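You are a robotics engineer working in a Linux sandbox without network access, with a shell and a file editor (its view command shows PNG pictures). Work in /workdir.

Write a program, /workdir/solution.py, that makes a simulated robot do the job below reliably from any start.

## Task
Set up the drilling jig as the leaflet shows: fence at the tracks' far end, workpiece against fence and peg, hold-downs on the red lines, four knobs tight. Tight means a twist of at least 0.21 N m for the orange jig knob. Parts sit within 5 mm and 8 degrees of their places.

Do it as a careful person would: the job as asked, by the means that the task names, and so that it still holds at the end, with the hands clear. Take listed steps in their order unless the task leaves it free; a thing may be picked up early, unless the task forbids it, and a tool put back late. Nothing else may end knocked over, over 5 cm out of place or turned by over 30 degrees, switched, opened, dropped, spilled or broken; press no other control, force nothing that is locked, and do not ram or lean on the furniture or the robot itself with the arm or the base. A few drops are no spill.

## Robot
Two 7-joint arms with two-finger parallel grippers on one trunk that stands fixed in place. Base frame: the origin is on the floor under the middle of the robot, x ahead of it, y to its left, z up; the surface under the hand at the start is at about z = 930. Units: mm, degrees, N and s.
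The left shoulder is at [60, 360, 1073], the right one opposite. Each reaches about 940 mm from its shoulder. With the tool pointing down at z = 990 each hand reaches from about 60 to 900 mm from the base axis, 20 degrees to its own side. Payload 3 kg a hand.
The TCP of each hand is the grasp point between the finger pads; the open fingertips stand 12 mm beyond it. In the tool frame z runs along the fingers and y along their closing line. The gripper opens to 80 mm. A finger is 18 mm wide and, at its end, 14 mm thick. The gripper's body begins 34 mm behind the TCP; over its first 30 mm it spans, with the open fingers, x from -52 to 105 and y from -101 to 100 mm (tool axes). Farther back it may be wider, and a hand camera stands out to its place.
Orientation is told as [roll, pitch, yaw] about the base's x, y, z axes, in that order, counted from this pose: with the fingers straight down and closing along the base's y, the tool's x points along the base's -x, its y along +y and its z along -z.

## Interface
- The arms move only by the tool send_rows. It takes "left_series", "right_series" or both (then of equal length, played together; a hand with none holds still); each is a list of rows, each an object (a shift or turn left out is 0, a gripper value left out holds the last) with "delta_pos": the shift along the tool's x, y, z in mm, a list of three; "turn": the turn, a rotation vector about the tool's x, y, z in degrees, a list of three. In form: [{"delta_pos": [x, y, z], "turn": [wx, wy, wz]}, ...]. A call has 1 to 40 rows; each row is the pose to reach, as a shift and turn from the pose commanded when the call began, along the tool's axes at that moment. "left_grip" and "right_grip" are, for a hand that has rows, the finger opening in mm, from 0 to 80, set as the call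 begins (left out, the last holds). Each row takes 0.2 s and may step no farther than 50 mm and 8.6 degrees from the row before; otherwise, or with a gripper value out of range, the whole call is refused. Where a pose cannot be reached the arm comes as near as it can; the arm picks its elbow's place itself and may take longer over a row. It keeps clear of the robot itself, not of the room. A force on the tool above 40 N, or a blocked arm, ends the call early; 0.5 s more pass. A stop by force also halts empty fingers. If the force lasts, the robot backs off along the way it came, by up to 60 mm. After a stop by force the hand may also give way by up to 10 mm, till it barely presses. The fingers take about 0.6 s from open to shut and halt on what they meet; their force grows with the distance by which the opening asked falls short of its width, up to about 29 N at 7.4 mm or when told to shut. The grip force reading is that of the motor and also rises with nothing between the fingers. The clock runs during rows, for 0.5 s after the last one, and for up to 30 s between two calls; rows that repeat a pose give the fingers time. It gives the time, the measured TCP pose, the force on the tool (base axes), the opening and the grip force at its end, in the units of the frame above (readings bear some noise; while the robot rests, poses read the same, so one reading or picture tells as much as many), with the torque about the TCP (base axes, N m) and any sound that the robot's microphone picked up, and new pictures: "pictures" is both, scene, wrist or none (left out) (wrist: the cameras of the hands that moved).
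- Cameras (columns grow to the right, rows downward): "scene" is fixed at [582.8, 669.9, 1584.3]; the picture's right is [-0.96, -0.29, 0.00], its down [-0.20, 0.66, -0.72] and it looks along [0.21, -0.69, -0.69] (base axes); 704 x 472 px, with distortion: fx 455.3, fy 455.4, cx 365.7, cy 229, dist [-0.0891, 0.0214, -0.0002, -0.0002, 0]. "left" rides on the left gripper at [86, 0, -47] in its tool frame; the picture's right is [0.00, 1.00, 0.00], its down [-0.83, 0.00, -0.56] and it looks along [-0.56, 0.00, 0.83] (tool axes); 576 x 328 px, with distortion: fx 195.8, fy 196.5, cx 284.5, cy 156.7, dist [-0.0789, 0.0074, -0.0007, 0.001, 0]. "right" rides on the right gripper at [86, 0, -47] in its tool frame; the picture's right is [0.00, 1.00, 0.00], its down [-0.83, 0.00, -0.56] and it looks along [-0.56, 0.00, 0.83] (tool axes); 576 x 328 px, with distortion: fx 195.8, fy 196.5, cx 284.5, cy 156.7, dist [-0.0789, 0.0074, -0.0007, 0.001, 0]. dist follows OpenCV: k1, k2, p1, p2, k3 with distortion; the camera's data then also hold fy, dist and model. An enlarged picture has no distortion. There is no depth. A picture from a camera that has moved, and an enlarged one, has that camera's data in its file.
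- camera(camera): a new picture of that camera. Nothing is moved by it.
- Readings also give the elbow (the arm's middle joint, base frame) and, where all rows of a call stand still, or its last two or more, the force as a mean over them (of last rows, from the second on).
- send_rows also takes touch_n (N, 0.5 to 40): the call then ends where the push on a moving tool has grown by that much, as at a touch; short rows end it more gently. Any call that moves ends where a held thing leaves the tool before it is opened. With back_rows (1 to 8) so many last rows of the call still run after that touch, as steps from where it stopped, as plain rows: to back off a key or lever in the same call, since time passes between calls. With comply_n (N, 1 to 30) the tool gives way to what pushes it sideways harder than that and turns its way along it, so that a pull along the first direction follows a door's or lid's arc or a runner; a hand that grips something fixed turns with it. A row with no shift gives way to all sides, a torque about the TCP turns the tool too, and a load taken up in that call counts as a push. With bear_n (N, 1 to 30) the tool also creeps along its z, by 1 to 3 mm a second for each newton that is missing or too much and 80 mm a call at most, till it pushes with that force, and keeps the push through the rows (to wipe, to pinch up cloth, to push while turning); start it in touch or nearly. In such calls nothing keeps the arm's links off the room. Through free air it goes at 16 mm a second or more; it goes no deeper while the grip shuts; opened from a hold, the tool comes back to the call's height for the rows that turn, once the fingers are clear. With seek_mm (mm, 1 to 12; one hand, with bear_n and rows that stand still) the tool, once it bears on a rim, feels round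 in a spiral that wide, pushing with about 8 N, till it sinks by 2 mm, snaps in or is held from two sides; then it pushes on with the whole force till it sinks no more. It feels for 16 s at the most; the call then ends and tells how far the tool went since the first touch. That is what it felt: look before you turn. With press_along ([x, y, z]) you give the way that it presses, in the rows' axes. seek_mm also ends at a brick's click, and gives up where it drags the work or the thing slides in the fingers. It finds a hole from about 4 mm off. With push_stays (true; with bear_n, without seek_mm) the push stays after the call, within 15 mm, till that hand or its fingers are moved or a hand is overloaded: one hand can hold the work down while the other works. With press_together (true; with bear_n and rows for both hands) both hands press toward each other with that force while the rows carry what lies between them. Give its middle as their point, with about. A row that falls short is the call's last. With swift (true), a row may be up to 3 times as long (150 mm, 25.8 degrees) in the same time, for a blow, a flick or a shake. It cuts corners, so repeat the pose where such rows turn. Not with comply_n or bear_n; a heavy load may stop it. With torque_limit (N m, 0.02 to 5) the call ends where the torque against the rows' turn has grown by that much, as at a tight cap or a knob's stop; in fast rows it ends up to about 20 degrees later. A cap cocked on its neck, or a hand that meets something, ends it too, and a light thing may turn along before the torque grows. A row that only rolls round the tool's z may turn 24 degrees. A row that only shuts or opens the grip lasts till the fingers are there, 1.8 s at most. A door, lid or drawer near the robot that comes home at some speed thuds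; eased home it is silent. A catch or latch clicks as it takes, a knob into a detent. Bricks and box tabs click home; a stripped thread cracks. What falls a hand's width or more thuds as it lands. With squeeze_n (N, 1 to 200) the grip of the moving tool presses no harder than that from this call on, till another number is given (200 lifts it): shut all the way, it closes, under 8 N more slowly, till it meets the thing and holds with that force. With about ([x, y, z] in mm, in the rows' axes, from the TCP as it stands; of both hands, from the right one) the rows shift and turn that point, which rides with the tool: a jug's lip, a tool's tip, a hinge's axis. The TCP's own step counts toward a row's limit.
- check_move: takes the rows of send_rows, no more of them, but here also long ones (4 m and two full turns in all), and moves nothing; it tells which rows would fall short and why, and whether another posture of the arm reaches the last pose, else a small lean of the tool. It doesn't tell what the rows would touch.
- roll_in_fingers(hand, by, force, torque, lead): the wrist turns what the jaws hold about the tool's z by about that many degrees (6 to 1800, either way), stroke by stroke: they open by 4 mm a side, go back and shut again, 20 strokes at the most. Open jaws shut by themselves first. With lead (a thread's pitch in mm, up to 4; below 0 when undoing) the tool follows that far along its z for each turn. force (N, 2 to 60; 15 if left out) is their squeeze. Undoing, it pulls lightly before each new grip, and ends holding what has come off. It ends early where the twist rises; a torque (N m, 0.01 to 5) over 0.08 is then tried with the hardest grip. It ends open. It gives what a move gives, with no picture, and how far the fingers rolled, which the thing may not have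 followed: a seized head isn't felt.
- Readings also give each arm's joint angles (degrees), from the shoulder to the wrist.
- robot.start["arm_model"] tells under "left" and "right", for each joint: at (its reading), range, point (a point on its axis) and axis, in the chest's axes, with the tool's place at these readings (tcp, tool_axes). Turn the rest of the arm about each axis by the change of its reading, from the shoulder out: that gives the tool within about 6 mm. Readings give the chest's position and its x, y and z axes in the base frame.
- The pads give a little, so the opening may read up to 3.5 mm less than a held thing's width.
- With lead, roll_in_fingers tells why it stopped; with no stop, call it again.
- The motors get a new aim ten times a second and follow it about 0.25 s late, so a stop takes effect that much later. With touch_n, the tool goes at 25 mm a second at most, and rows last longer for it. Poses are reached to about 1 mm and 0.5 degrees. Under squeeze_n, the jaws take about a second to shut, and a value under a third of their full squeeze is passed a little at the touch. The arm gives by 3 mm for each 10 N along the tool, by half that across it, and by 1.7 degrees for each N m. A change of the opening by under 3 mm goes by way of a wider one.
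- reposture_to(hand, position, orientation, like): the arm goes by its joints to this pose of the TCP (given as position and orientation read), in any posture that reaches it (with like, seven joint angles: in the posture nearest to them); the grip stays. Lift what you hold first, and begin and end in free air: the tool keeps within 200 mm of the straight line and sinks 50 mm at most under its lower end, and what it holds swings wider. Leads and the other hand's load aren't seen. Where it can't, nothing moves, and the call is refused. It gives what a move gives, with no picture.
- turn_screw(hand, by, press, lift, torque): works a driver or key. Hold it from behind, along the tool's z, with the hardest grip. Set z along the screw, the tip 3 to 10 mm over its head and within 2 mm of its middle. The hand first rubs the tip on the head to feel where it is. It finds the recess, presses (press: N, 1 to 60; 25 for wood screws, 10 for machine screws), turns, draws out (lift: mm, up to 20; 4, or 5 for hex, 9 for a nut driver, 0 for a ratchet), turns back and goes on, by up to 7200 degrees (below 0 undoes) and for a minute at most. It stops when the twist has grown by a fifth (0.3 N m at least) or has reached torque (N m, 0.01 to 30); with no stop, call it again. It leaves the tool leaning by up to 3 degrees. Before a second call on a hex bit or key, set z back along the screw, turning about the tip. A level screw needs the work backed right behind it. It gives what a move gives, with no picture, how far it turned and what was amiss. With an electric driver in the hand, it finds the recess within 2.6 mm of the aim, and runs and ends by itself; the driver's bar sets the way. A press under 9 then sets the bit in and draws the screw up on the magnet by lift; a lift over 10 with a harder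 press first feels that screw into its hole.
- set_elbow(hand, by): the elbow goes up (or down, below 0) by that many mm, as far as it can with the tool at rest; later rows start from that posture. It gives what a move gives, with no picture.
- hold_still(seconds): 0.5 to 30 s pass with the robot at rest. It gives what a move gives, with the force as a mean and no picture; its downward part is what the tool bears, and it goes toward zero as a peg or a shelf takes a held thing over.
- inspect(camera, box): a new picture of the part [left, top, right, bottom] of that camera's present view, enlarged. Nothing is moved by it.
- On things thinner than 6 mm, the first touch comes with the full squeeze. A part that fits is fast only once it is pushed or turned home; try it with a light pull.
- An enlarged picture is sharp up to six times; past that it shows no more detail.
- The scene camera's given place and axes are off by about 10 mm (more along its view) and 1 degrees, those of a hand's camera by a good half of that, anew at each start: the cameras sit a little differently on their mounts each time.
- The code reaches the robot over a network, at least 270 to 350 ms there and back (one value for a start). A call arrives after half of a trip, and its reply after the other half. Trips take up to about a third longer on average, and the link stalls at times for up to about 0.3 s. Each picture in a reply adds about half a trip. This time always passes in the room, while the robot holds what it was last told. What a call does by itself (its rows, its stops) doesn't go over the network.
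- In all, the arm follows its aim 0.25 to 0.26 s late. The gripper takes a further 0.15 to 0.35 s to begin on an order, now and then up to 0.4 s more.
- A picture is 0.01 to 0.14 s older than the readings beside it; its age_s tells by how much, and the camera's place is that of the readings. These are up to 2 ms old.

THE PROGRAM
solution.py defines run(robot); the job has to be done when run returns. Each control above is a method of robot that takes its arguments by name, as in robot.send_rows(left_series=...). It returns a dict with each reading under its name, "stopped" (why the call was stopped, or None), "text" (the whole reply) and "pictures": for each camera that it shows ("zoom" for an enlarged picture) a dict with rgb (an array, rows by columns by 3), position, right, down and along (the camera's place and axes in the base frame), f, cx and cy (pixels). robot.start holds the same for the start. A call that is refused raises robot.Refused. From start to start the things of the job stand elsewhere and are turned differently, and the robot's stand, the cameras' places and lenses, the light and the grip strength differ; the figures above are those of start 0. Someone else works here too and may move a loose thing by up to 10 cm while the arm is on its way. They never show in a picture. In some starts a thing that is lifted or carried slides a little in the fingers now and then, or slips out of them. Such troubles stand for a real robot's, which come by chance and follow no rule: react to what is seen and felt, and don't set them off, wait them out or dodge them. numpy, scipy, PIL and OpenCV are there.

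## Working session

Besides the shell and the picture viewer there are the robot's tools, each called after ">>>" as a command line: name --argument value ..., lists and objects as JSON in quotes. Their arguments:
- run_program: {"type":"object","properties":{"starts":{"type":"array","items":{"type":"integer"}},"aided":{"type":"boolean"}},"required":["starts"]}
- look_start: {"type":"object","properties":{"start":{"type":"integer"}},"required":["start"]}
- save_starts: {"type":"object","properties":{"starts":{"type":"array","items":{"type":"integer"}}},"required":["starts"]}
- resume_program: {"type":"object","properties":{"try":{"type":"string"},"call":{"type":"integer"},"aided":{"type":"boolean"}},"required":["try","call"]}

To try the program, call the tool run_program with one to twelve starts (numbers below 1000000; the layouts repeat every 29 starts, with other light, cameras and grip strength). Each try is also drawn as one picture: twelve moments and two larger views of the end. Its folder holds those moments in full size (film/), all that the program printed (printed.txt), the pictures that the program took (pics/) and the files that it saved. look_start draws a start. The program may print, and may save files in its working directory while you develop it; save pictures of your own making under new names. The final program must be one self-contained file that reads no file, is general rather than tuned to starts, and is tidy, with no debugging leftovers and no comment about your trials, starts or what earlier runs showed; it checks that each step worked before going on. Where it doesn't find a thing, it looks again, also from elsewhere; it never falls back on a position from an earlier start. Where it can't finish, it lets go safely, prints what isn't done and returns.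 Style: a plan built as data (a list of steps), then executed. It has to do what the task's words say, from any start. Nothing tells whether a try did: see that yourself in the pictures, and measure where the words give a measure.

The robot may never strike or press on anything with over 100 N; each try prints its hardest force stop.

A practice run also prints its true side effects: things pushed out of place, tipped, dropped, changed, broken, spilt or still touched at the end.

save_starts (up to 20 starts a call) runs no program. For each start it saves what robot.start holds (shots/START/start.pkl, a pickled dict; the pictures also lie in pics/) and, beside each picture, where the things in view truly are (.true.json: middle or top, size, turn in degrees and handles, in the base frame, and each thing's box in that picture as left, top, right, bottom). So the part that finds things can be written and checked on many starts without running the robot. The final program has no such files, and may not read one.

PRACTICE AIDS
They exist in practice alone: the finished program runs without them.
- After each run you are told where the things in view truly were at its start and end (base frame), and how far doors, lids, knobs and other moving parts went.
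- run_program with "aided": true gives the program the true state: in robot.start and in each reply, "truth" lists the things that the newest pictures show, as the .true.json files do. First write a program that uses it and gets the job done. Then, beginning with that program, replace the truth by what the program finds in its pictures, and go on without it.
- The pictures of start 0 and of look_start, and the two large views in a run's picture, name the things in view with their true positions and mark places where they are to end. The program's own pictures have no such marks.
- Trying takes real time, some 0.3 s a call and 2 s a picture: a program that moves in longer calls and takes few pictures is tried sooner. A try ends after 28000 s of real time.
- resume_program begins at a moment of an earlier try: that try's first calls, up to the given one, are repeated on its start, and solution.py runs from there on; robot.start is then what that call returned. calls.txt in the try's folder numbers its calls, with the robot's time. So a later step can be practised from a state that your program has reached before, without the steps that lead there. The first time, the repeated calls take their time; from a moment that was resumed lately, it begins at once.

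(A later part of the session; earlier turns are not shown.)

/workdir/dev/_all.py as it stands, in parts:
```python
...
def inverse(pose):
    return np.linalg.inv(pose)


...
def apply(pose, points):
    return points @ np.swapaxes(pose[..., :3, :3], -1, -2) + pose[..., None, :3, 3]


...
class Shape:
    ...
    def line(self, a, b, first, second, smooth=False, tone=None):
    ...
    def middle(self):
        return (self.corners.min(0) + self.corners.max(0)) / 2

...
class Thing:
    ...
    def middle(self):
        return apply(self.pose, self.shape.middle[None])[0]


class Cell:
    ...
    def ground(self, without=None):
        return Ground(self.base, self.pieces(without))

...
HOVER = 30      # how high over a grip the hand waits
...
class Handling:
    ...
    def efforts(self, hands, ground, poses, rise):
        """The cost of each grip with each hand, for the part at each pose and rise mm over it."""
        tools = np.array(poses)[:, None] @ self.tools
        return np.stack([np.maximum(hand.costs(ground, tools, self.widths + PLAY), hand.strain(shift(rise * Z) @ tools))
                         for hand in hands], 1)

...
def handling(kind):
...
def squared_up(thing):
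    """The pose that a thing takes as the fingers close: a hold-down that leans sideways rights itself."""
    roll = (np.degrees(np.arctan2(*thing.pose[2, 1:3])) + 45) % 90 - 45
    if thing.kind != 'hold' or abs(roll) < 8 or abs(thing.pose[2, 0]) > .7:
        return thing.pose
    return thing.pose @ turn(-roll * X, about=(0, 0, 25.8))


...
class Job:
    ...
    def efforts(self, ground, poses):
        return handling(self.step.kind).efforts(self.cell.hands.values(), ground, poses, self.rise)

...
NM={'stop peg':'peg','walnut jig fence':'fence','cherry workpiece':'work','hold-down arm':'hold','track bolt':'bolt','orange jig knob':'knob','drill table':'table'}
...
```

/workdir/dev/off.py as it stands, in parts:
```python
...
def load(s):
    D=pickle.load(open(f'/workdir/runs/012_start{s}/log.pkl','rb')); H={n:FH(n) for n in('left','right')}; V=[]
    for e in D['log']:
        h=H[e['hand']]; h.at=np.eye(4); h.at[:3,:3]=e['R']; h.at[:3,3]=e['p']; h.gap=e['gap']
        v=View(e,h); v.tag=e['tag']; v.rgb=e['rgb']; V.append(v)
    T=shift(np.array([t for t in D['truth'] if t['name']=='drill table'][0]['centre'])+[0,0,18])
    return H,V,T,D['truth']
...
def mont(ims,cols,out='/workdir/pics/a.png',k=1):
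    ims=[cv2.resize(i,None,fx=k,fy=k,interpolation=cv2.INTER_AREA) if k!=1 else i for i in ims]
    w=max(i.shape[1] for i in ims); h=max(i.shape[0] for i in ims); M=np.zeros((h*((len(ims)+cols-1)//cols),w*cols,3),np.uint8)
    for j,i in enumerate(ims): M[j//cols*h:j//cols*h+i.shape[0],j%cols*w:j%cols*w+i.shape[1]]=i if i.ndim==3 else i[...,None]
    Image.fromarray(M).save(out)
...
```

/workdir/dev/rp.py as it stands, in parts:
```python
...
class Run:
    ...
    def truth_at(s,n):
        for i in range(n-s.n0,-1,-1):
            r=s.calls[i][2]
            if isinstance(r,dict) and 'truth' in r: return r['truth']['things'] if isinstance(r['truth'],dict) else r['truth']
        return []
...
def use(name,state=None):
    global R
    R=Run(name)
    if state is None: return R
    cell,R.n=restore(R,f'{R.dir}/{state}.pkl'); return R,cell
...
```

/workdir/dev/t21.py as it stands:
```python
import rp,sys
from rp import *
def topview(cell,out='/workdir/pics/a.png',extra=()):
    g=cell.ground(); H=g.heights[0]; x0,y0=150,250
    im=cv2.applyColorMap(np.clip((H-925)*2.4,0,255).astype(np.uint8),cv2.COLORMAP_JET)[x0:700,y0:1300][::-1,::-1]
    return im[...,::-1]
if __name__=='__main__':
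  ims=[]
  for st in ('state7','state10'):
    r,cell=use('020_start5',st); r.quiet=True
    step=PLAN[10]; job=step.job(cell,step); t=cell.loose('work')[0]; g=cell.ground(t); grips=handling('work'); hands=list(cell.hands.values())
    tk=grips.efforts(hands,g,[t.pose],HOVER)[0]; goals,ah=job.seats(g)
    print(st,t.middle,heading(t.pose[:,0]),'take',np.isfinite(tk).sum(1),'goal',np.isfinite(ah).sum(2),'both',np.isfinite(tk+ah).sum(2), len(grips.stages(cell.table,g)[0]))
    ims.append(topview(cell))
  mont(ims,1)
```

View /workdir/pics/a.png

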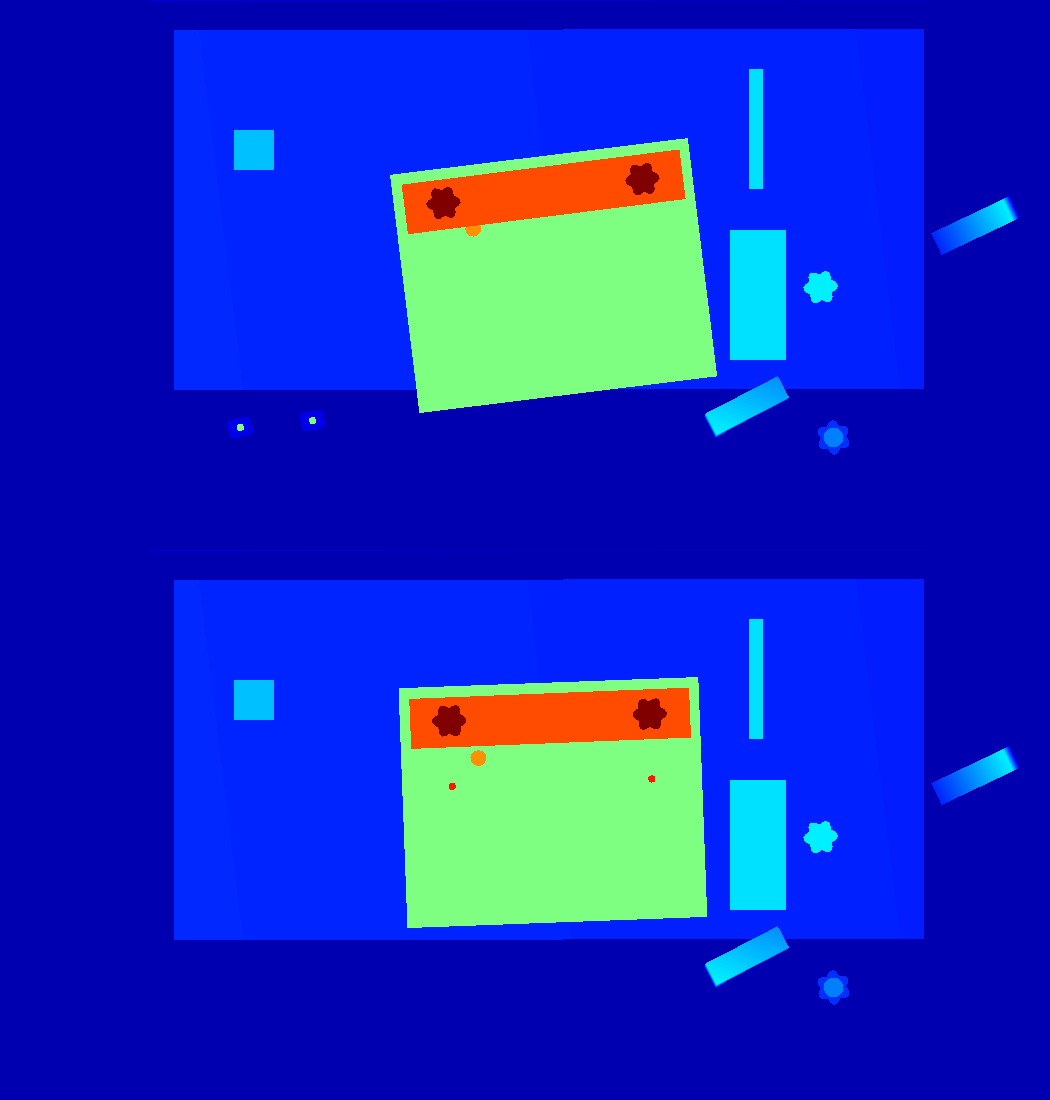

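```bash
cd /workdir/dev; cat > t22.py <<'EOF'
from rp import *
import sys
for nm in sys.argv[1:]:
    r=Run(nm); line=[]; last=None
    for i,(name,k,rep) in enumerate(r.calls):
        if name=='send_rows' and isinstance(rep,dict) and ('torque_limit' in k or 'swift' in k and not k['swift']):
            h='left' if 'left_series' in k else 'right'; p=np.array(rep[h+'_position']); T=r.truth_at(i+r.n0)
            def near(n):
                c=[t for t in T if NM.get(t['name'])==n]
                return min(c,key=lambda t:np.linalg.norm(np.array(t['centre'])-p)) if c else None
            b,tb,ho=near('knob'),near('table'),near('hold')
            if last is not None and i-last>12: print(nm,' '.join(line)); line=[]
            last=i
            if b and tb:
                s=f"{b['centre'][0]-tb['centre'][0]:.0f}"+(f"/{ho['yaw']:.0f}" if ho and np.linalg.norm(np.array(ho['centre'])-p)<60 else '')
                line.append(s+('' if 'torque_limit' in k else '.'))
    print(nm,' '.join(line))
    print([(NM[t['name']],(np.array(t['centre'])-tb['centre']).tolist(),t['yaw']) for t in T if t['name'] in NM and NM[t['name']] in('hold','work','fence')],tb['centre'],tb['yaw'])
EOF
python3 t22.py 020_start2 020_start9 020_start5 020_start3
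```

```text
020_start2 85. 85 84 84 84 85 85 84 85 85. 85. 85. 85. 85. 85. 85. 85.
020_start2 86. 85 86 85 85 86 85 85 85 85 85 85 86 85 86 86 86 86. 86. 86.
020_start2 19/-90. 20/-90 19/-90 19/-90 18/-90 18/-90 18/-90 18/-90 18/-90 19/-90. 19/-90. 19/-90. 19/-90. 19/-90. 19/-90. 19/-90. 18/-90. 18/-90.
020_start2 20/90.
020_start2 20/90 22/90 21/90 21/90 21/90 22/90 22/90 21/90 21/90. 21/90. 21/90. 21/90. 21/90. 21/90. 21/90. 22/90. 22/90.
[('fence', [85.0, 0.0, 34.0], -90.0), ('work', [32.0, 0.0, 28.0], 90.0), ('hold', [22.0, 90.0, 34.0], 90.0), ('hold', [18.0, -92.0, 34.0], -90.0)] [711.0, -60.0, 960.0] -90.0
020_start9 84.
020_start9 85 85 85 84 85 84 85 85 85. 85. 85. 85. 85. 85. 85. 85. 85.
020_start9 84. 85 85 85 85 85 84 85 85 85 85 85 85 85 85 85 85 85. 85. 85. 85. 85. 85. 85. 85.
020_start9 20/-90. 19/-90 21/-90 20/-90 20/-90 22/-90 21/-90 20/-90 20/-90 20/-90. 20/-90. 20/-90. 21/-90. 21/-90. 21/-90. 20/-90. 20/-90. 20/-90. 20/-90.
020_start9 21/91.
020_start9 19/91 19/92 21/92 20/92 20/92 21/92 21/92 22/92 22/92. 22/92. 22/92. 22/92. 22/92. 22/92. 22/92. 22/92. 22/92.
[('fence', [84.0, 0.0, 34.0], -90.0), ('work', [31.0, 0.0, 28.0], 90.0), ('hold', [21.0, 90.0, 34.0], 92.0), ('hold', [20.0, -91.0, 34.0], -90.0)] [710.0, -10.0, 960.0] -90.0
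020_start5 95. 95 96 96 95 95 95 95 95 96 96 96 96 96 95 94 94 95 96 96 96 95 95 95 95 94 95 95 94 96 95 96 96. 96. 97. 97. 96. 96.
020_start5 72. 73. 72 72 71 72 72 72 72 72 72 72 72 72 71 71 72 72 72. 72.
[('fence', [83.0, 11.0, 34.0], -83.0), ('work', [-19.0, -205.0, -8.0], 0.0), ('hold', [51.0, -423.0, -23.0], -64.0), ('hold', [-131.0, -192.0, -17.0], 117.0)] [724.0, -14.0, 960.0] -83.0
020_start3 86. 85. 85. 85. 84. 85 85 86 85 85 85 85 86 85 85 86 85 85 86 86 85 85 85 85 86 85 86 86 86 86 86 86 86 86 86 86 86. 85. 86. 85. 85. 85. 85.
[('fence', [86.0, -1.0, 34.0], -91.0), ('work', [-55.0, -209.0, -8.0], 0.0), ('hold', [-100.0, -422.0, -23.0], -124.0), ('hold', [125.0, -357.0, -11.0], 142.0)] [710.0, 90.0, 960.0] -90.0
```

```bash
cd /workdir/dev; cat > t23.py <<'EOF'
from t21 import *
ims=[]
for nm in sys.argv[1:]:
    r,cell=use(nm,'state0'); r.quiet=True; hands=list(cell.hands.values()); o=[]
    for t in cell.things:
        g=cell.ground(t); tk=handling(t.kind).efforts(hands,g,[squared_up(t)],HOVER)[0]
        o.append(f'{t.kind}{apply(inverse(cell.table),t.middle[None])[0][:2].round().astype(int).tolist()}:{np.isfinite(tk).sum()}')
    print(nm,*o)
    im=topview(cell).copy(); cv2.putText(im,nm,(4,30),0,1,(255,255,255),2); ims.append(im)
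mont(ims,2,k=.6)
EOF
python3 t23.py 013_start13 013_start4 014_start{0,2,3,5,6,7,9,11,12,14}
```

```text
013_start13 fence[48, 191]:0 work[-56, -209]:74 hold[100, -191]:6 hold[121, -352]:82 knob[29, -424]:213 knob[-30, -325]:287 knob[-122, -284]:385 knob[-89, -442]:293 bolt[33, 251]:379 bolt[-182, 375]:582 peg[176, 333]:53 bolt[163, 260]:79 bolt[133, 355]:239
013_start4 fence[6, 209]:209 work[-55, -209]:100 knob[68, -234]:42 bolt[197, 207]:17 hold[-123, -420]:71 knob[36, -335]:285 knob[-72, -357]:302 knob[-94, -284]:335 hold[-182, -137]:27 bolt[-72, 260]:186 bolt[91, 399]:315 peg[130, 285]:232 bolt[177, 264]:3
014_start0 fence[6, 207]:95 work[-40, -224]:133 hold[116, -266]:95 bolt[145, 45]:0 knob[25, -411]:150 knob[-52, -310]:286 knob[-124, -442]:311 knob[-147, -278]:400 bolt[-136, 274]:703 peg[62, 357]:445 bolt[-59, 390]:557 hold[58, 118]:180 bolt[161, 342]:134
014_start2 fence[50, 218]:219 work[-56, -210]:64 hold[130, -316]:160 hold[-176, -278]:241 knob[43, -325]:267 knob[-162, -393]:137 knob[-97, -285]:166 knob[-28, -446]:287 bolt[-191, 151]:833 bolt[51, 367]:471 bolt[-154, 390]:623 peg[140, 317]:90 bolt[132, 278]:61
014_start3 fence[6, 207]:157 work[-55, -209]:116 knob[-20, -285]:294 hold[125, -358]:97 knob[-7, -423]:271 knob[-176, -290]:89 hold[-99, -419]:90 knob[-174, -401]:214 bolt[-131, 309]:514 bolt[-37, 258]:156 bolt[70, 404]:265 bolt[21, 423]:401 peg[100, 346]:303
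014_start5 fence[5, 208]:149 work[-55, -209]:30 hold[14, -426]:150 hold[-169, -195]:101 knob[29, -326]:228 knob[-48, -271]:100 knob[-199, -284]:140 knob[-112, -288]:310 bolt[-162, 132]:567 bolt[-188, 310]:519 bolt[-181, 237]:623 peg[49, 261]:155 bolt[-27, 420]:459
014_start6 fence[6, 208]:231 work[-56, -210]:40 hold[146, -328]:39 knob[54, -293]:225 bolt[195, 194]:20 bolt[200, 148]:17 knob[65, -362]:261 knob[-118, -346]:359 knob[-82, -268]:81 hold[-179, -114]:42 bolt[-52, 397]:511 bolt[-6, 425]:14 peg[148, 352]:175
014_start7 fence[6, 207]:231 work[-56, -210]:98 hold[100, -227]:19 hold[73, -420]:124 knob[0, -298]:266 knob[-123, -314]:365 knob[-64, -408]:116 knob[-177, -247]:189 bolt[-121, 284]:530 bolt[-187, 306]:483 bolt[-166, 68]:673 peg[180, 321]:58 bolt[134, 337]:260
014_start9 work[-54, -206]:0 hold[81, -239]:134 knob[36, -292]:135 hold[23, -405]:80 knob[-99, -317]:340 knob[-39, -423]:111 knob[-98, -446]:269 fence[25, 200]:2 bolt[-130, 300]:665 peg[54, 268]:319 bolt[61, 393]:329 bolt[112, 368]:289 bolt[166, 295]:88
014_start11 work[-56, -209]:130 hold[70, -211]:21 knob[6, -285]:241 hold[76, -387]:139 knob[64, -317]:128 knob[-95, -350]:356 knob[-95, -285]:441 fence[2, 248]:163 bolt[-161, 64]:650 bolt[-147, 348]:554 peg[94, 348]:305 bolt[194, 277]:41 bolt[140, 362]:124
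014_start12 fence[6, 207]:231 work[-55, -210]:98 hold[106, -214]:40 knob[-2, -285]:262 hold[80, -405]:96 knob[-43, -363]:323 knob[-138, -432]:317 knob[-174, -293]:151 bolt[-185, 254]:633 bolt[-33, 317]:483 bolt[-22, 432]:466 peg[113, 367]:295 bolt[135, 326]:226
014_start14 fence[-26, 210]:238 work[-55, -210]:98 hold[140, -242]:26 hold[16, -411]:163 knob[26, -321]:254 knob[-156, -388]:44 knob[-95, -285]:336 knob[-56, -431]:246 bolt[-166, 126]:666 bolt[-31, 416]:459 bolt[-100, 388]:421 bolt[-194, 356]:11 peg[135, 369]:259
```

View /workdir/pics/a.png

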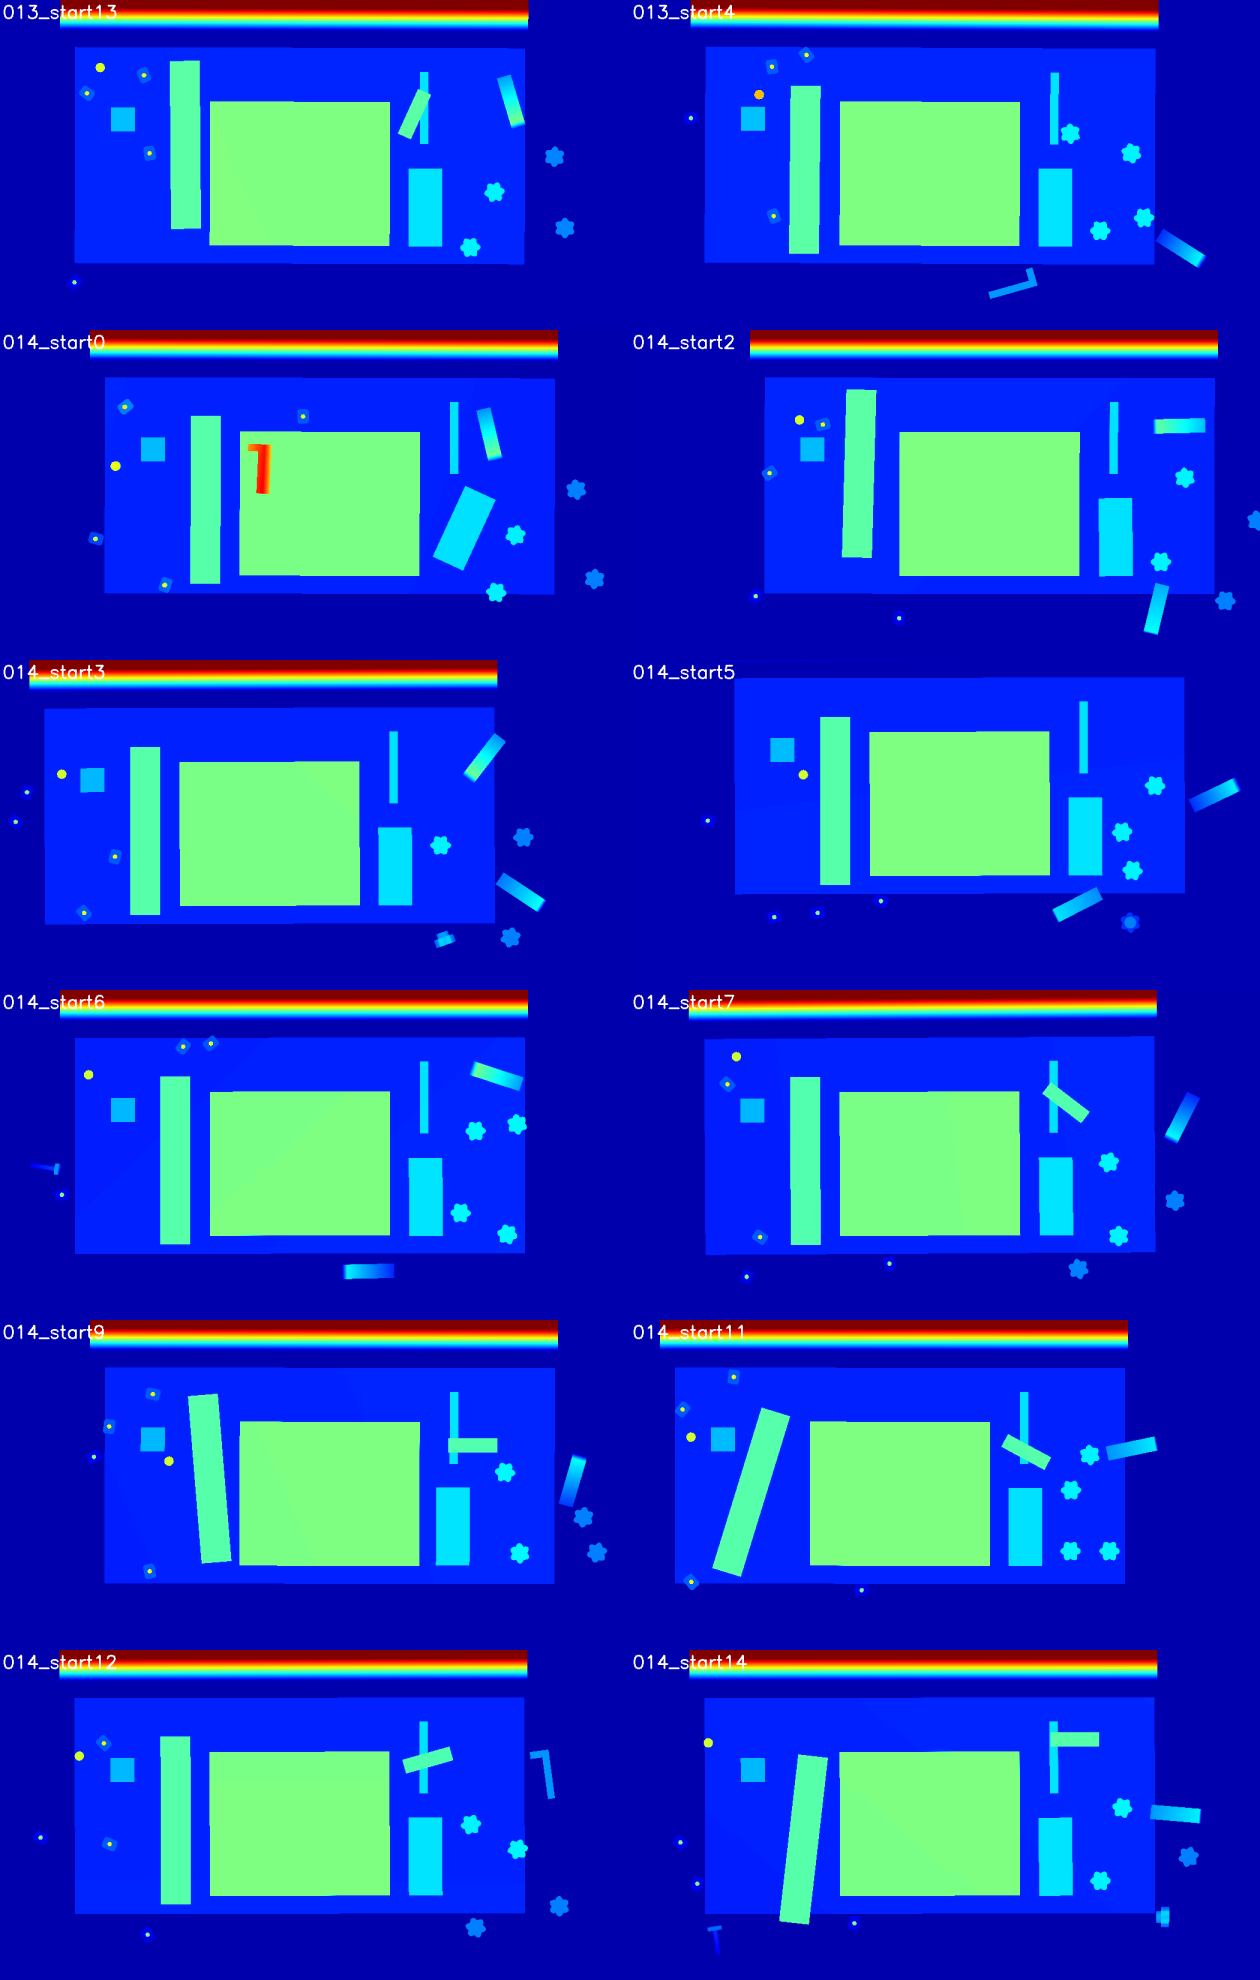

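```bash
cd /workdir/dev; cat truth.py | head -30; python3 - <<'EOF'
import json,glob,numpy as np
NM={'stop peg':'peg','walnut jig fence':'fence','cherry workpiece':'work','hold-down arm':'hold','track bolt':'bolt','orange jig knob':'knob','drill table':'table'}
for s in range(29):
    T=[]
    for f in glob.glob(f'/workdir/shots/{s}/**/*.true.json',recursive=True):
        d=json.load(open(f)); d=d['things'] if isinstance(d,dict) else d
        for t in d:
            if t['name'] in NM and not any(u['centre']==t['centre'] for u in T): T.append(t)
    tb=[t for t in T if t['name']=='drill table'][0]['centre']
    o=[]
    for t in T:
        c=np.array(t['centre'])-tb
        if NM[t['name']]!='table' and (abs(c[1])<200 and c[0]>-150 or c[0]>150): o.append(f"{NM[t['name']]}({c[0]:.0f},{c[1]:.0f},{c[2]-18:.0f})")
    print(s,tb[:2],len(T)-1,*o)
EOF
grep -a "locate" ../runs/014_start0/log.txt | cut -c1-150
```

```text
import json,glob,numpy as np
def truth(s):
    th={}
    for f in glob.glob(f'/workdir/shots/{s}/pics/*.true.json'):
        for t in json.load(open(f))['things']:
            th[(t['name'],tuple(t['centre']))]=t
    return list(th.values())
if __name__=='__main__':
    ab={'stop peg':'P','walnut jig fence':'F','cherry workpiece':'W','hold-down arm':'H','track bolt':'B','orange jig knob':'K'}
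    for s in range(29):
        T=truth(s); tb=[t for t in T if t['name']=='drill table'][0]['centre']
        out=[]
        for k in ab:
            for t in T:
                if t['name']==k:
                    c=t['centre']; out.append(f"{ab[k]}({c[0]-tb[0]:.0f},{c[1]-tb[1]:.0f},{c[2]:.0f} y{t['yaw']:.0f}"+(f" T{t['tilt']}" if t['tilt'] else '')+')')
        print(s,tb[:2],' '.join(out))
0 [710.0, -10.0] 13 bolt(159,344,-11) bolt(145,45,-11)
1 [710.0, -60.0] 13 peg(190,300,-14)
2 [710.0, -60.0] 13
3 [710.0, 90.0] 13
4 [710.0, 40.0] 13 bolt(178,264,-11) bolt(196,206,-11)
5 [760.0, -10.0] 13
6 [710.0, 40.0] 13 bolt(194,193,-11) bolt(199,147,-11)
7 [710.0, 40.0] 13 peg(179,322,-14)
8 [710.0, 40.0] 13 bolt(151,38,-11)
9 [710.0, -10.0] 13 bolt(166,295,-11)
10 [710.0, 40.0] 13 peg(167,269,-14)
11 [710.0, 90.0] 13 bolt(194,277,-11)
12 [710.0, 40.0] 13
13 [710.0, 40.0] 13 peg(177,333,-14) fence(47,190,-20) hold(100,-191,-20) bolt(164,260,-11)
14 [710.0, 40.0] 13
15 [710.0, 40.0] 13 hold(157,-253,-29)
16 [760.0, 90.0] 13 bolt(-147,11,-11) bolt(177,268,-11)
17 [710.0, 40.0] 13
18 [710.0, 40.0] 13 bolt(164,338,-11) bolt(192,279,-11)
19 [710.0, 40.0] 13 bolt(184,221,-11)
20 [710.0, -60.0] 13 peg(177,273,-14) bolt(174,105,-11)
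21 [710.0, 40.0] 13
22 [760.0, 90.0] 13 peg(185,325,-14) hold(156,-356,-29)
23 [710.0, -10.0] 13 bolt(173,272,-11)
24 [710.0, -10.0] 13
25 [710.0, 40.0] 13 peg(154,339,-14) bolt(146,-29,-11)
26 [710.0, 40.0] 13 bolt(170,287,-11) bolt(196,110,-11)
27 [760.0, -10.0] 13 bolt(152,55,-11)
28 [710.0, 40.0] 13
[34 52s] locate fence [34] 0.62 [716.1 196.8 958. ] yaw 89.7 tilt 0.0 ERR [ 1.1 -0.2  0. ] true yaw 0.0 tilt 0
[35 52s] locate work [35] 0.74 [ 669.1 -234.1  951.7] yaw 65.3 tilt 0.0 ERR [-0.9 -0.1 -0.3] true yaw -24.0 tilt 0
[36 52s] locate hold [36] 0.63 [ 825.6 -276.2  950. ] yaw 13.2 tilt 16.4 ERR [-1.4 -0.2  1. ] true yaw -166.0 tilt 16
[37 52s] locate bolt [37] 0.72 [855.4  34.3 965.9] yaw 0.3 tilt 0.0 ERR [ 0.4 -0.7 -1.1] true yaw -89.0 tilt 0
[40 60s] locate hold [40] 0.53 [ 543.3 -383.5  941.8] yaw 138.9 tilt 90.0 ERR [-0.7  0.5 -0.2] true yaw -41.0 tilt 90
[41 60s] locate knob [41] 0.90 [ 733.3 -420.9  940.8] yaw 38.8 tilt 0.0 ERR [-0.7  0.1 -0.2] true yaw 99.0 tilt 0
[42 60s] locate knob [42] 0.82 [ 657.4 -319.7  952.6] yaw 14.8 tilt 0.0 ERR [-0.6  0.3 -0.4] true yaw -105.0 tilt 0
[45 67s] locate knob [45] 0.90 [ 584.4 -451.7  940.8] yaw 25.3 tilt 0.0 ERR [-0.6  0.3 -0.2] true yaw 25.0 tilt 0
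[46 67s] locate knob [46] 0.75 [ 562.  -287.8  952.6] yaw -6.3 tilt 0.0 ERR [ 0.   0.2 -0.4] true yaw 174.0 tilt 0
[50 82s] locate peg [50] 0.09 [710.6  65.9 985.8] yaw 178.4 tilt 90.0 ERR [ -58.4 -283.1   21.8] true yaw 142.0 tilt 0
[51 82s] locate peg [51] 0.00 False
[52 82s] locate peg [52] 0.10 [ 721.3 -100.2  985.8] yaw -157.9 tilt 90.0 ERR [ -47.7 -449.2   21.8] true yaw 142.0 tilt 0
[53 82s] locate bolt [53] 0.64 [574.5 264.6 967. ] yaw 161.1 tilt 2.6 ERR [ 2.5 -5.4 -0. ] true yaw -109.0 tilt 0
[54 82s] locate bolt [54] 0.08 [407.1 179.8 938.2] yaw 119.9 tilt 101.0 ERR [-164.9  -90.2  -28.8] true yaw -109.0 tilt 0
[57 89s] locate fence [57] 0.34 [714.4 186.9 960.9] yaw 88.6 tilt 8.5 ERR [ -0.6 -10.1   2.9] true yaw 0.0 tilt 0
[58 89s] locate hold [58] 0.56 [636.9 105.4 998.9] yaw 0.2 tilt 28.6 ERR [-190.1  381.4   49.9] true yaw -166.0 tilt 16
[59 89s] locate peg [59] 0.66 [772.8 346.5 967.2] yaw 7.7 tilt 2.6 ERR [ 3.8 -2.5  3.2] true yaw 142.0 tilt 0
[60 89s] locate bolt [60] 0.62 [651.5 380.  963.4] yaw 73.8 tilt 1.8 ERR [ 1.5 -5.   8.4] true yaw -16.0 tilt 0
[61 89s] locate bolt [61] 0.03 [465.3 436.3 953.8] yaw 169.8 tilt 0.0 ERR [-184.7   51.3   -1.2] true yaw -16.0 tilt 0
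[64 98s] locate fence [64] 0.43 [717.2 190.7 964.5] yaw 89.1 tilt 6.7 ERR [ 2.2 -6.3  6.5] true yaw 0.0 tilt 0
[65 98s] locate hold [65] 0.63 [ 767.8  108.2 1000.2] yaw 177.3 tilt 62.2 ERR [-59.2 384.2  51.2] true yaw -166.0 tilt 16
[66 98s] locate hold [66] 0.56 [733.1 104.6 997.4] yaw -0.7 tilt 30.0 ERR [-93.9 380.6  48.4] true yaw -166.0 tilt 16
[67 98s] locate bolt [67] 0.61 [871.3 331.2 969.8] yaw 128.0 tilt 2.4 ERR [ 2.3 -2.8  2.8] true yaw 39.0 tilt 0
[68 98s] locate bolt [68] 0.07 [632.1 452.9 938.2] yaw 116.7 tilt 101.0 ERR [-17.9  67.9 -16.8] true yaw -16.0 tilt 0
```

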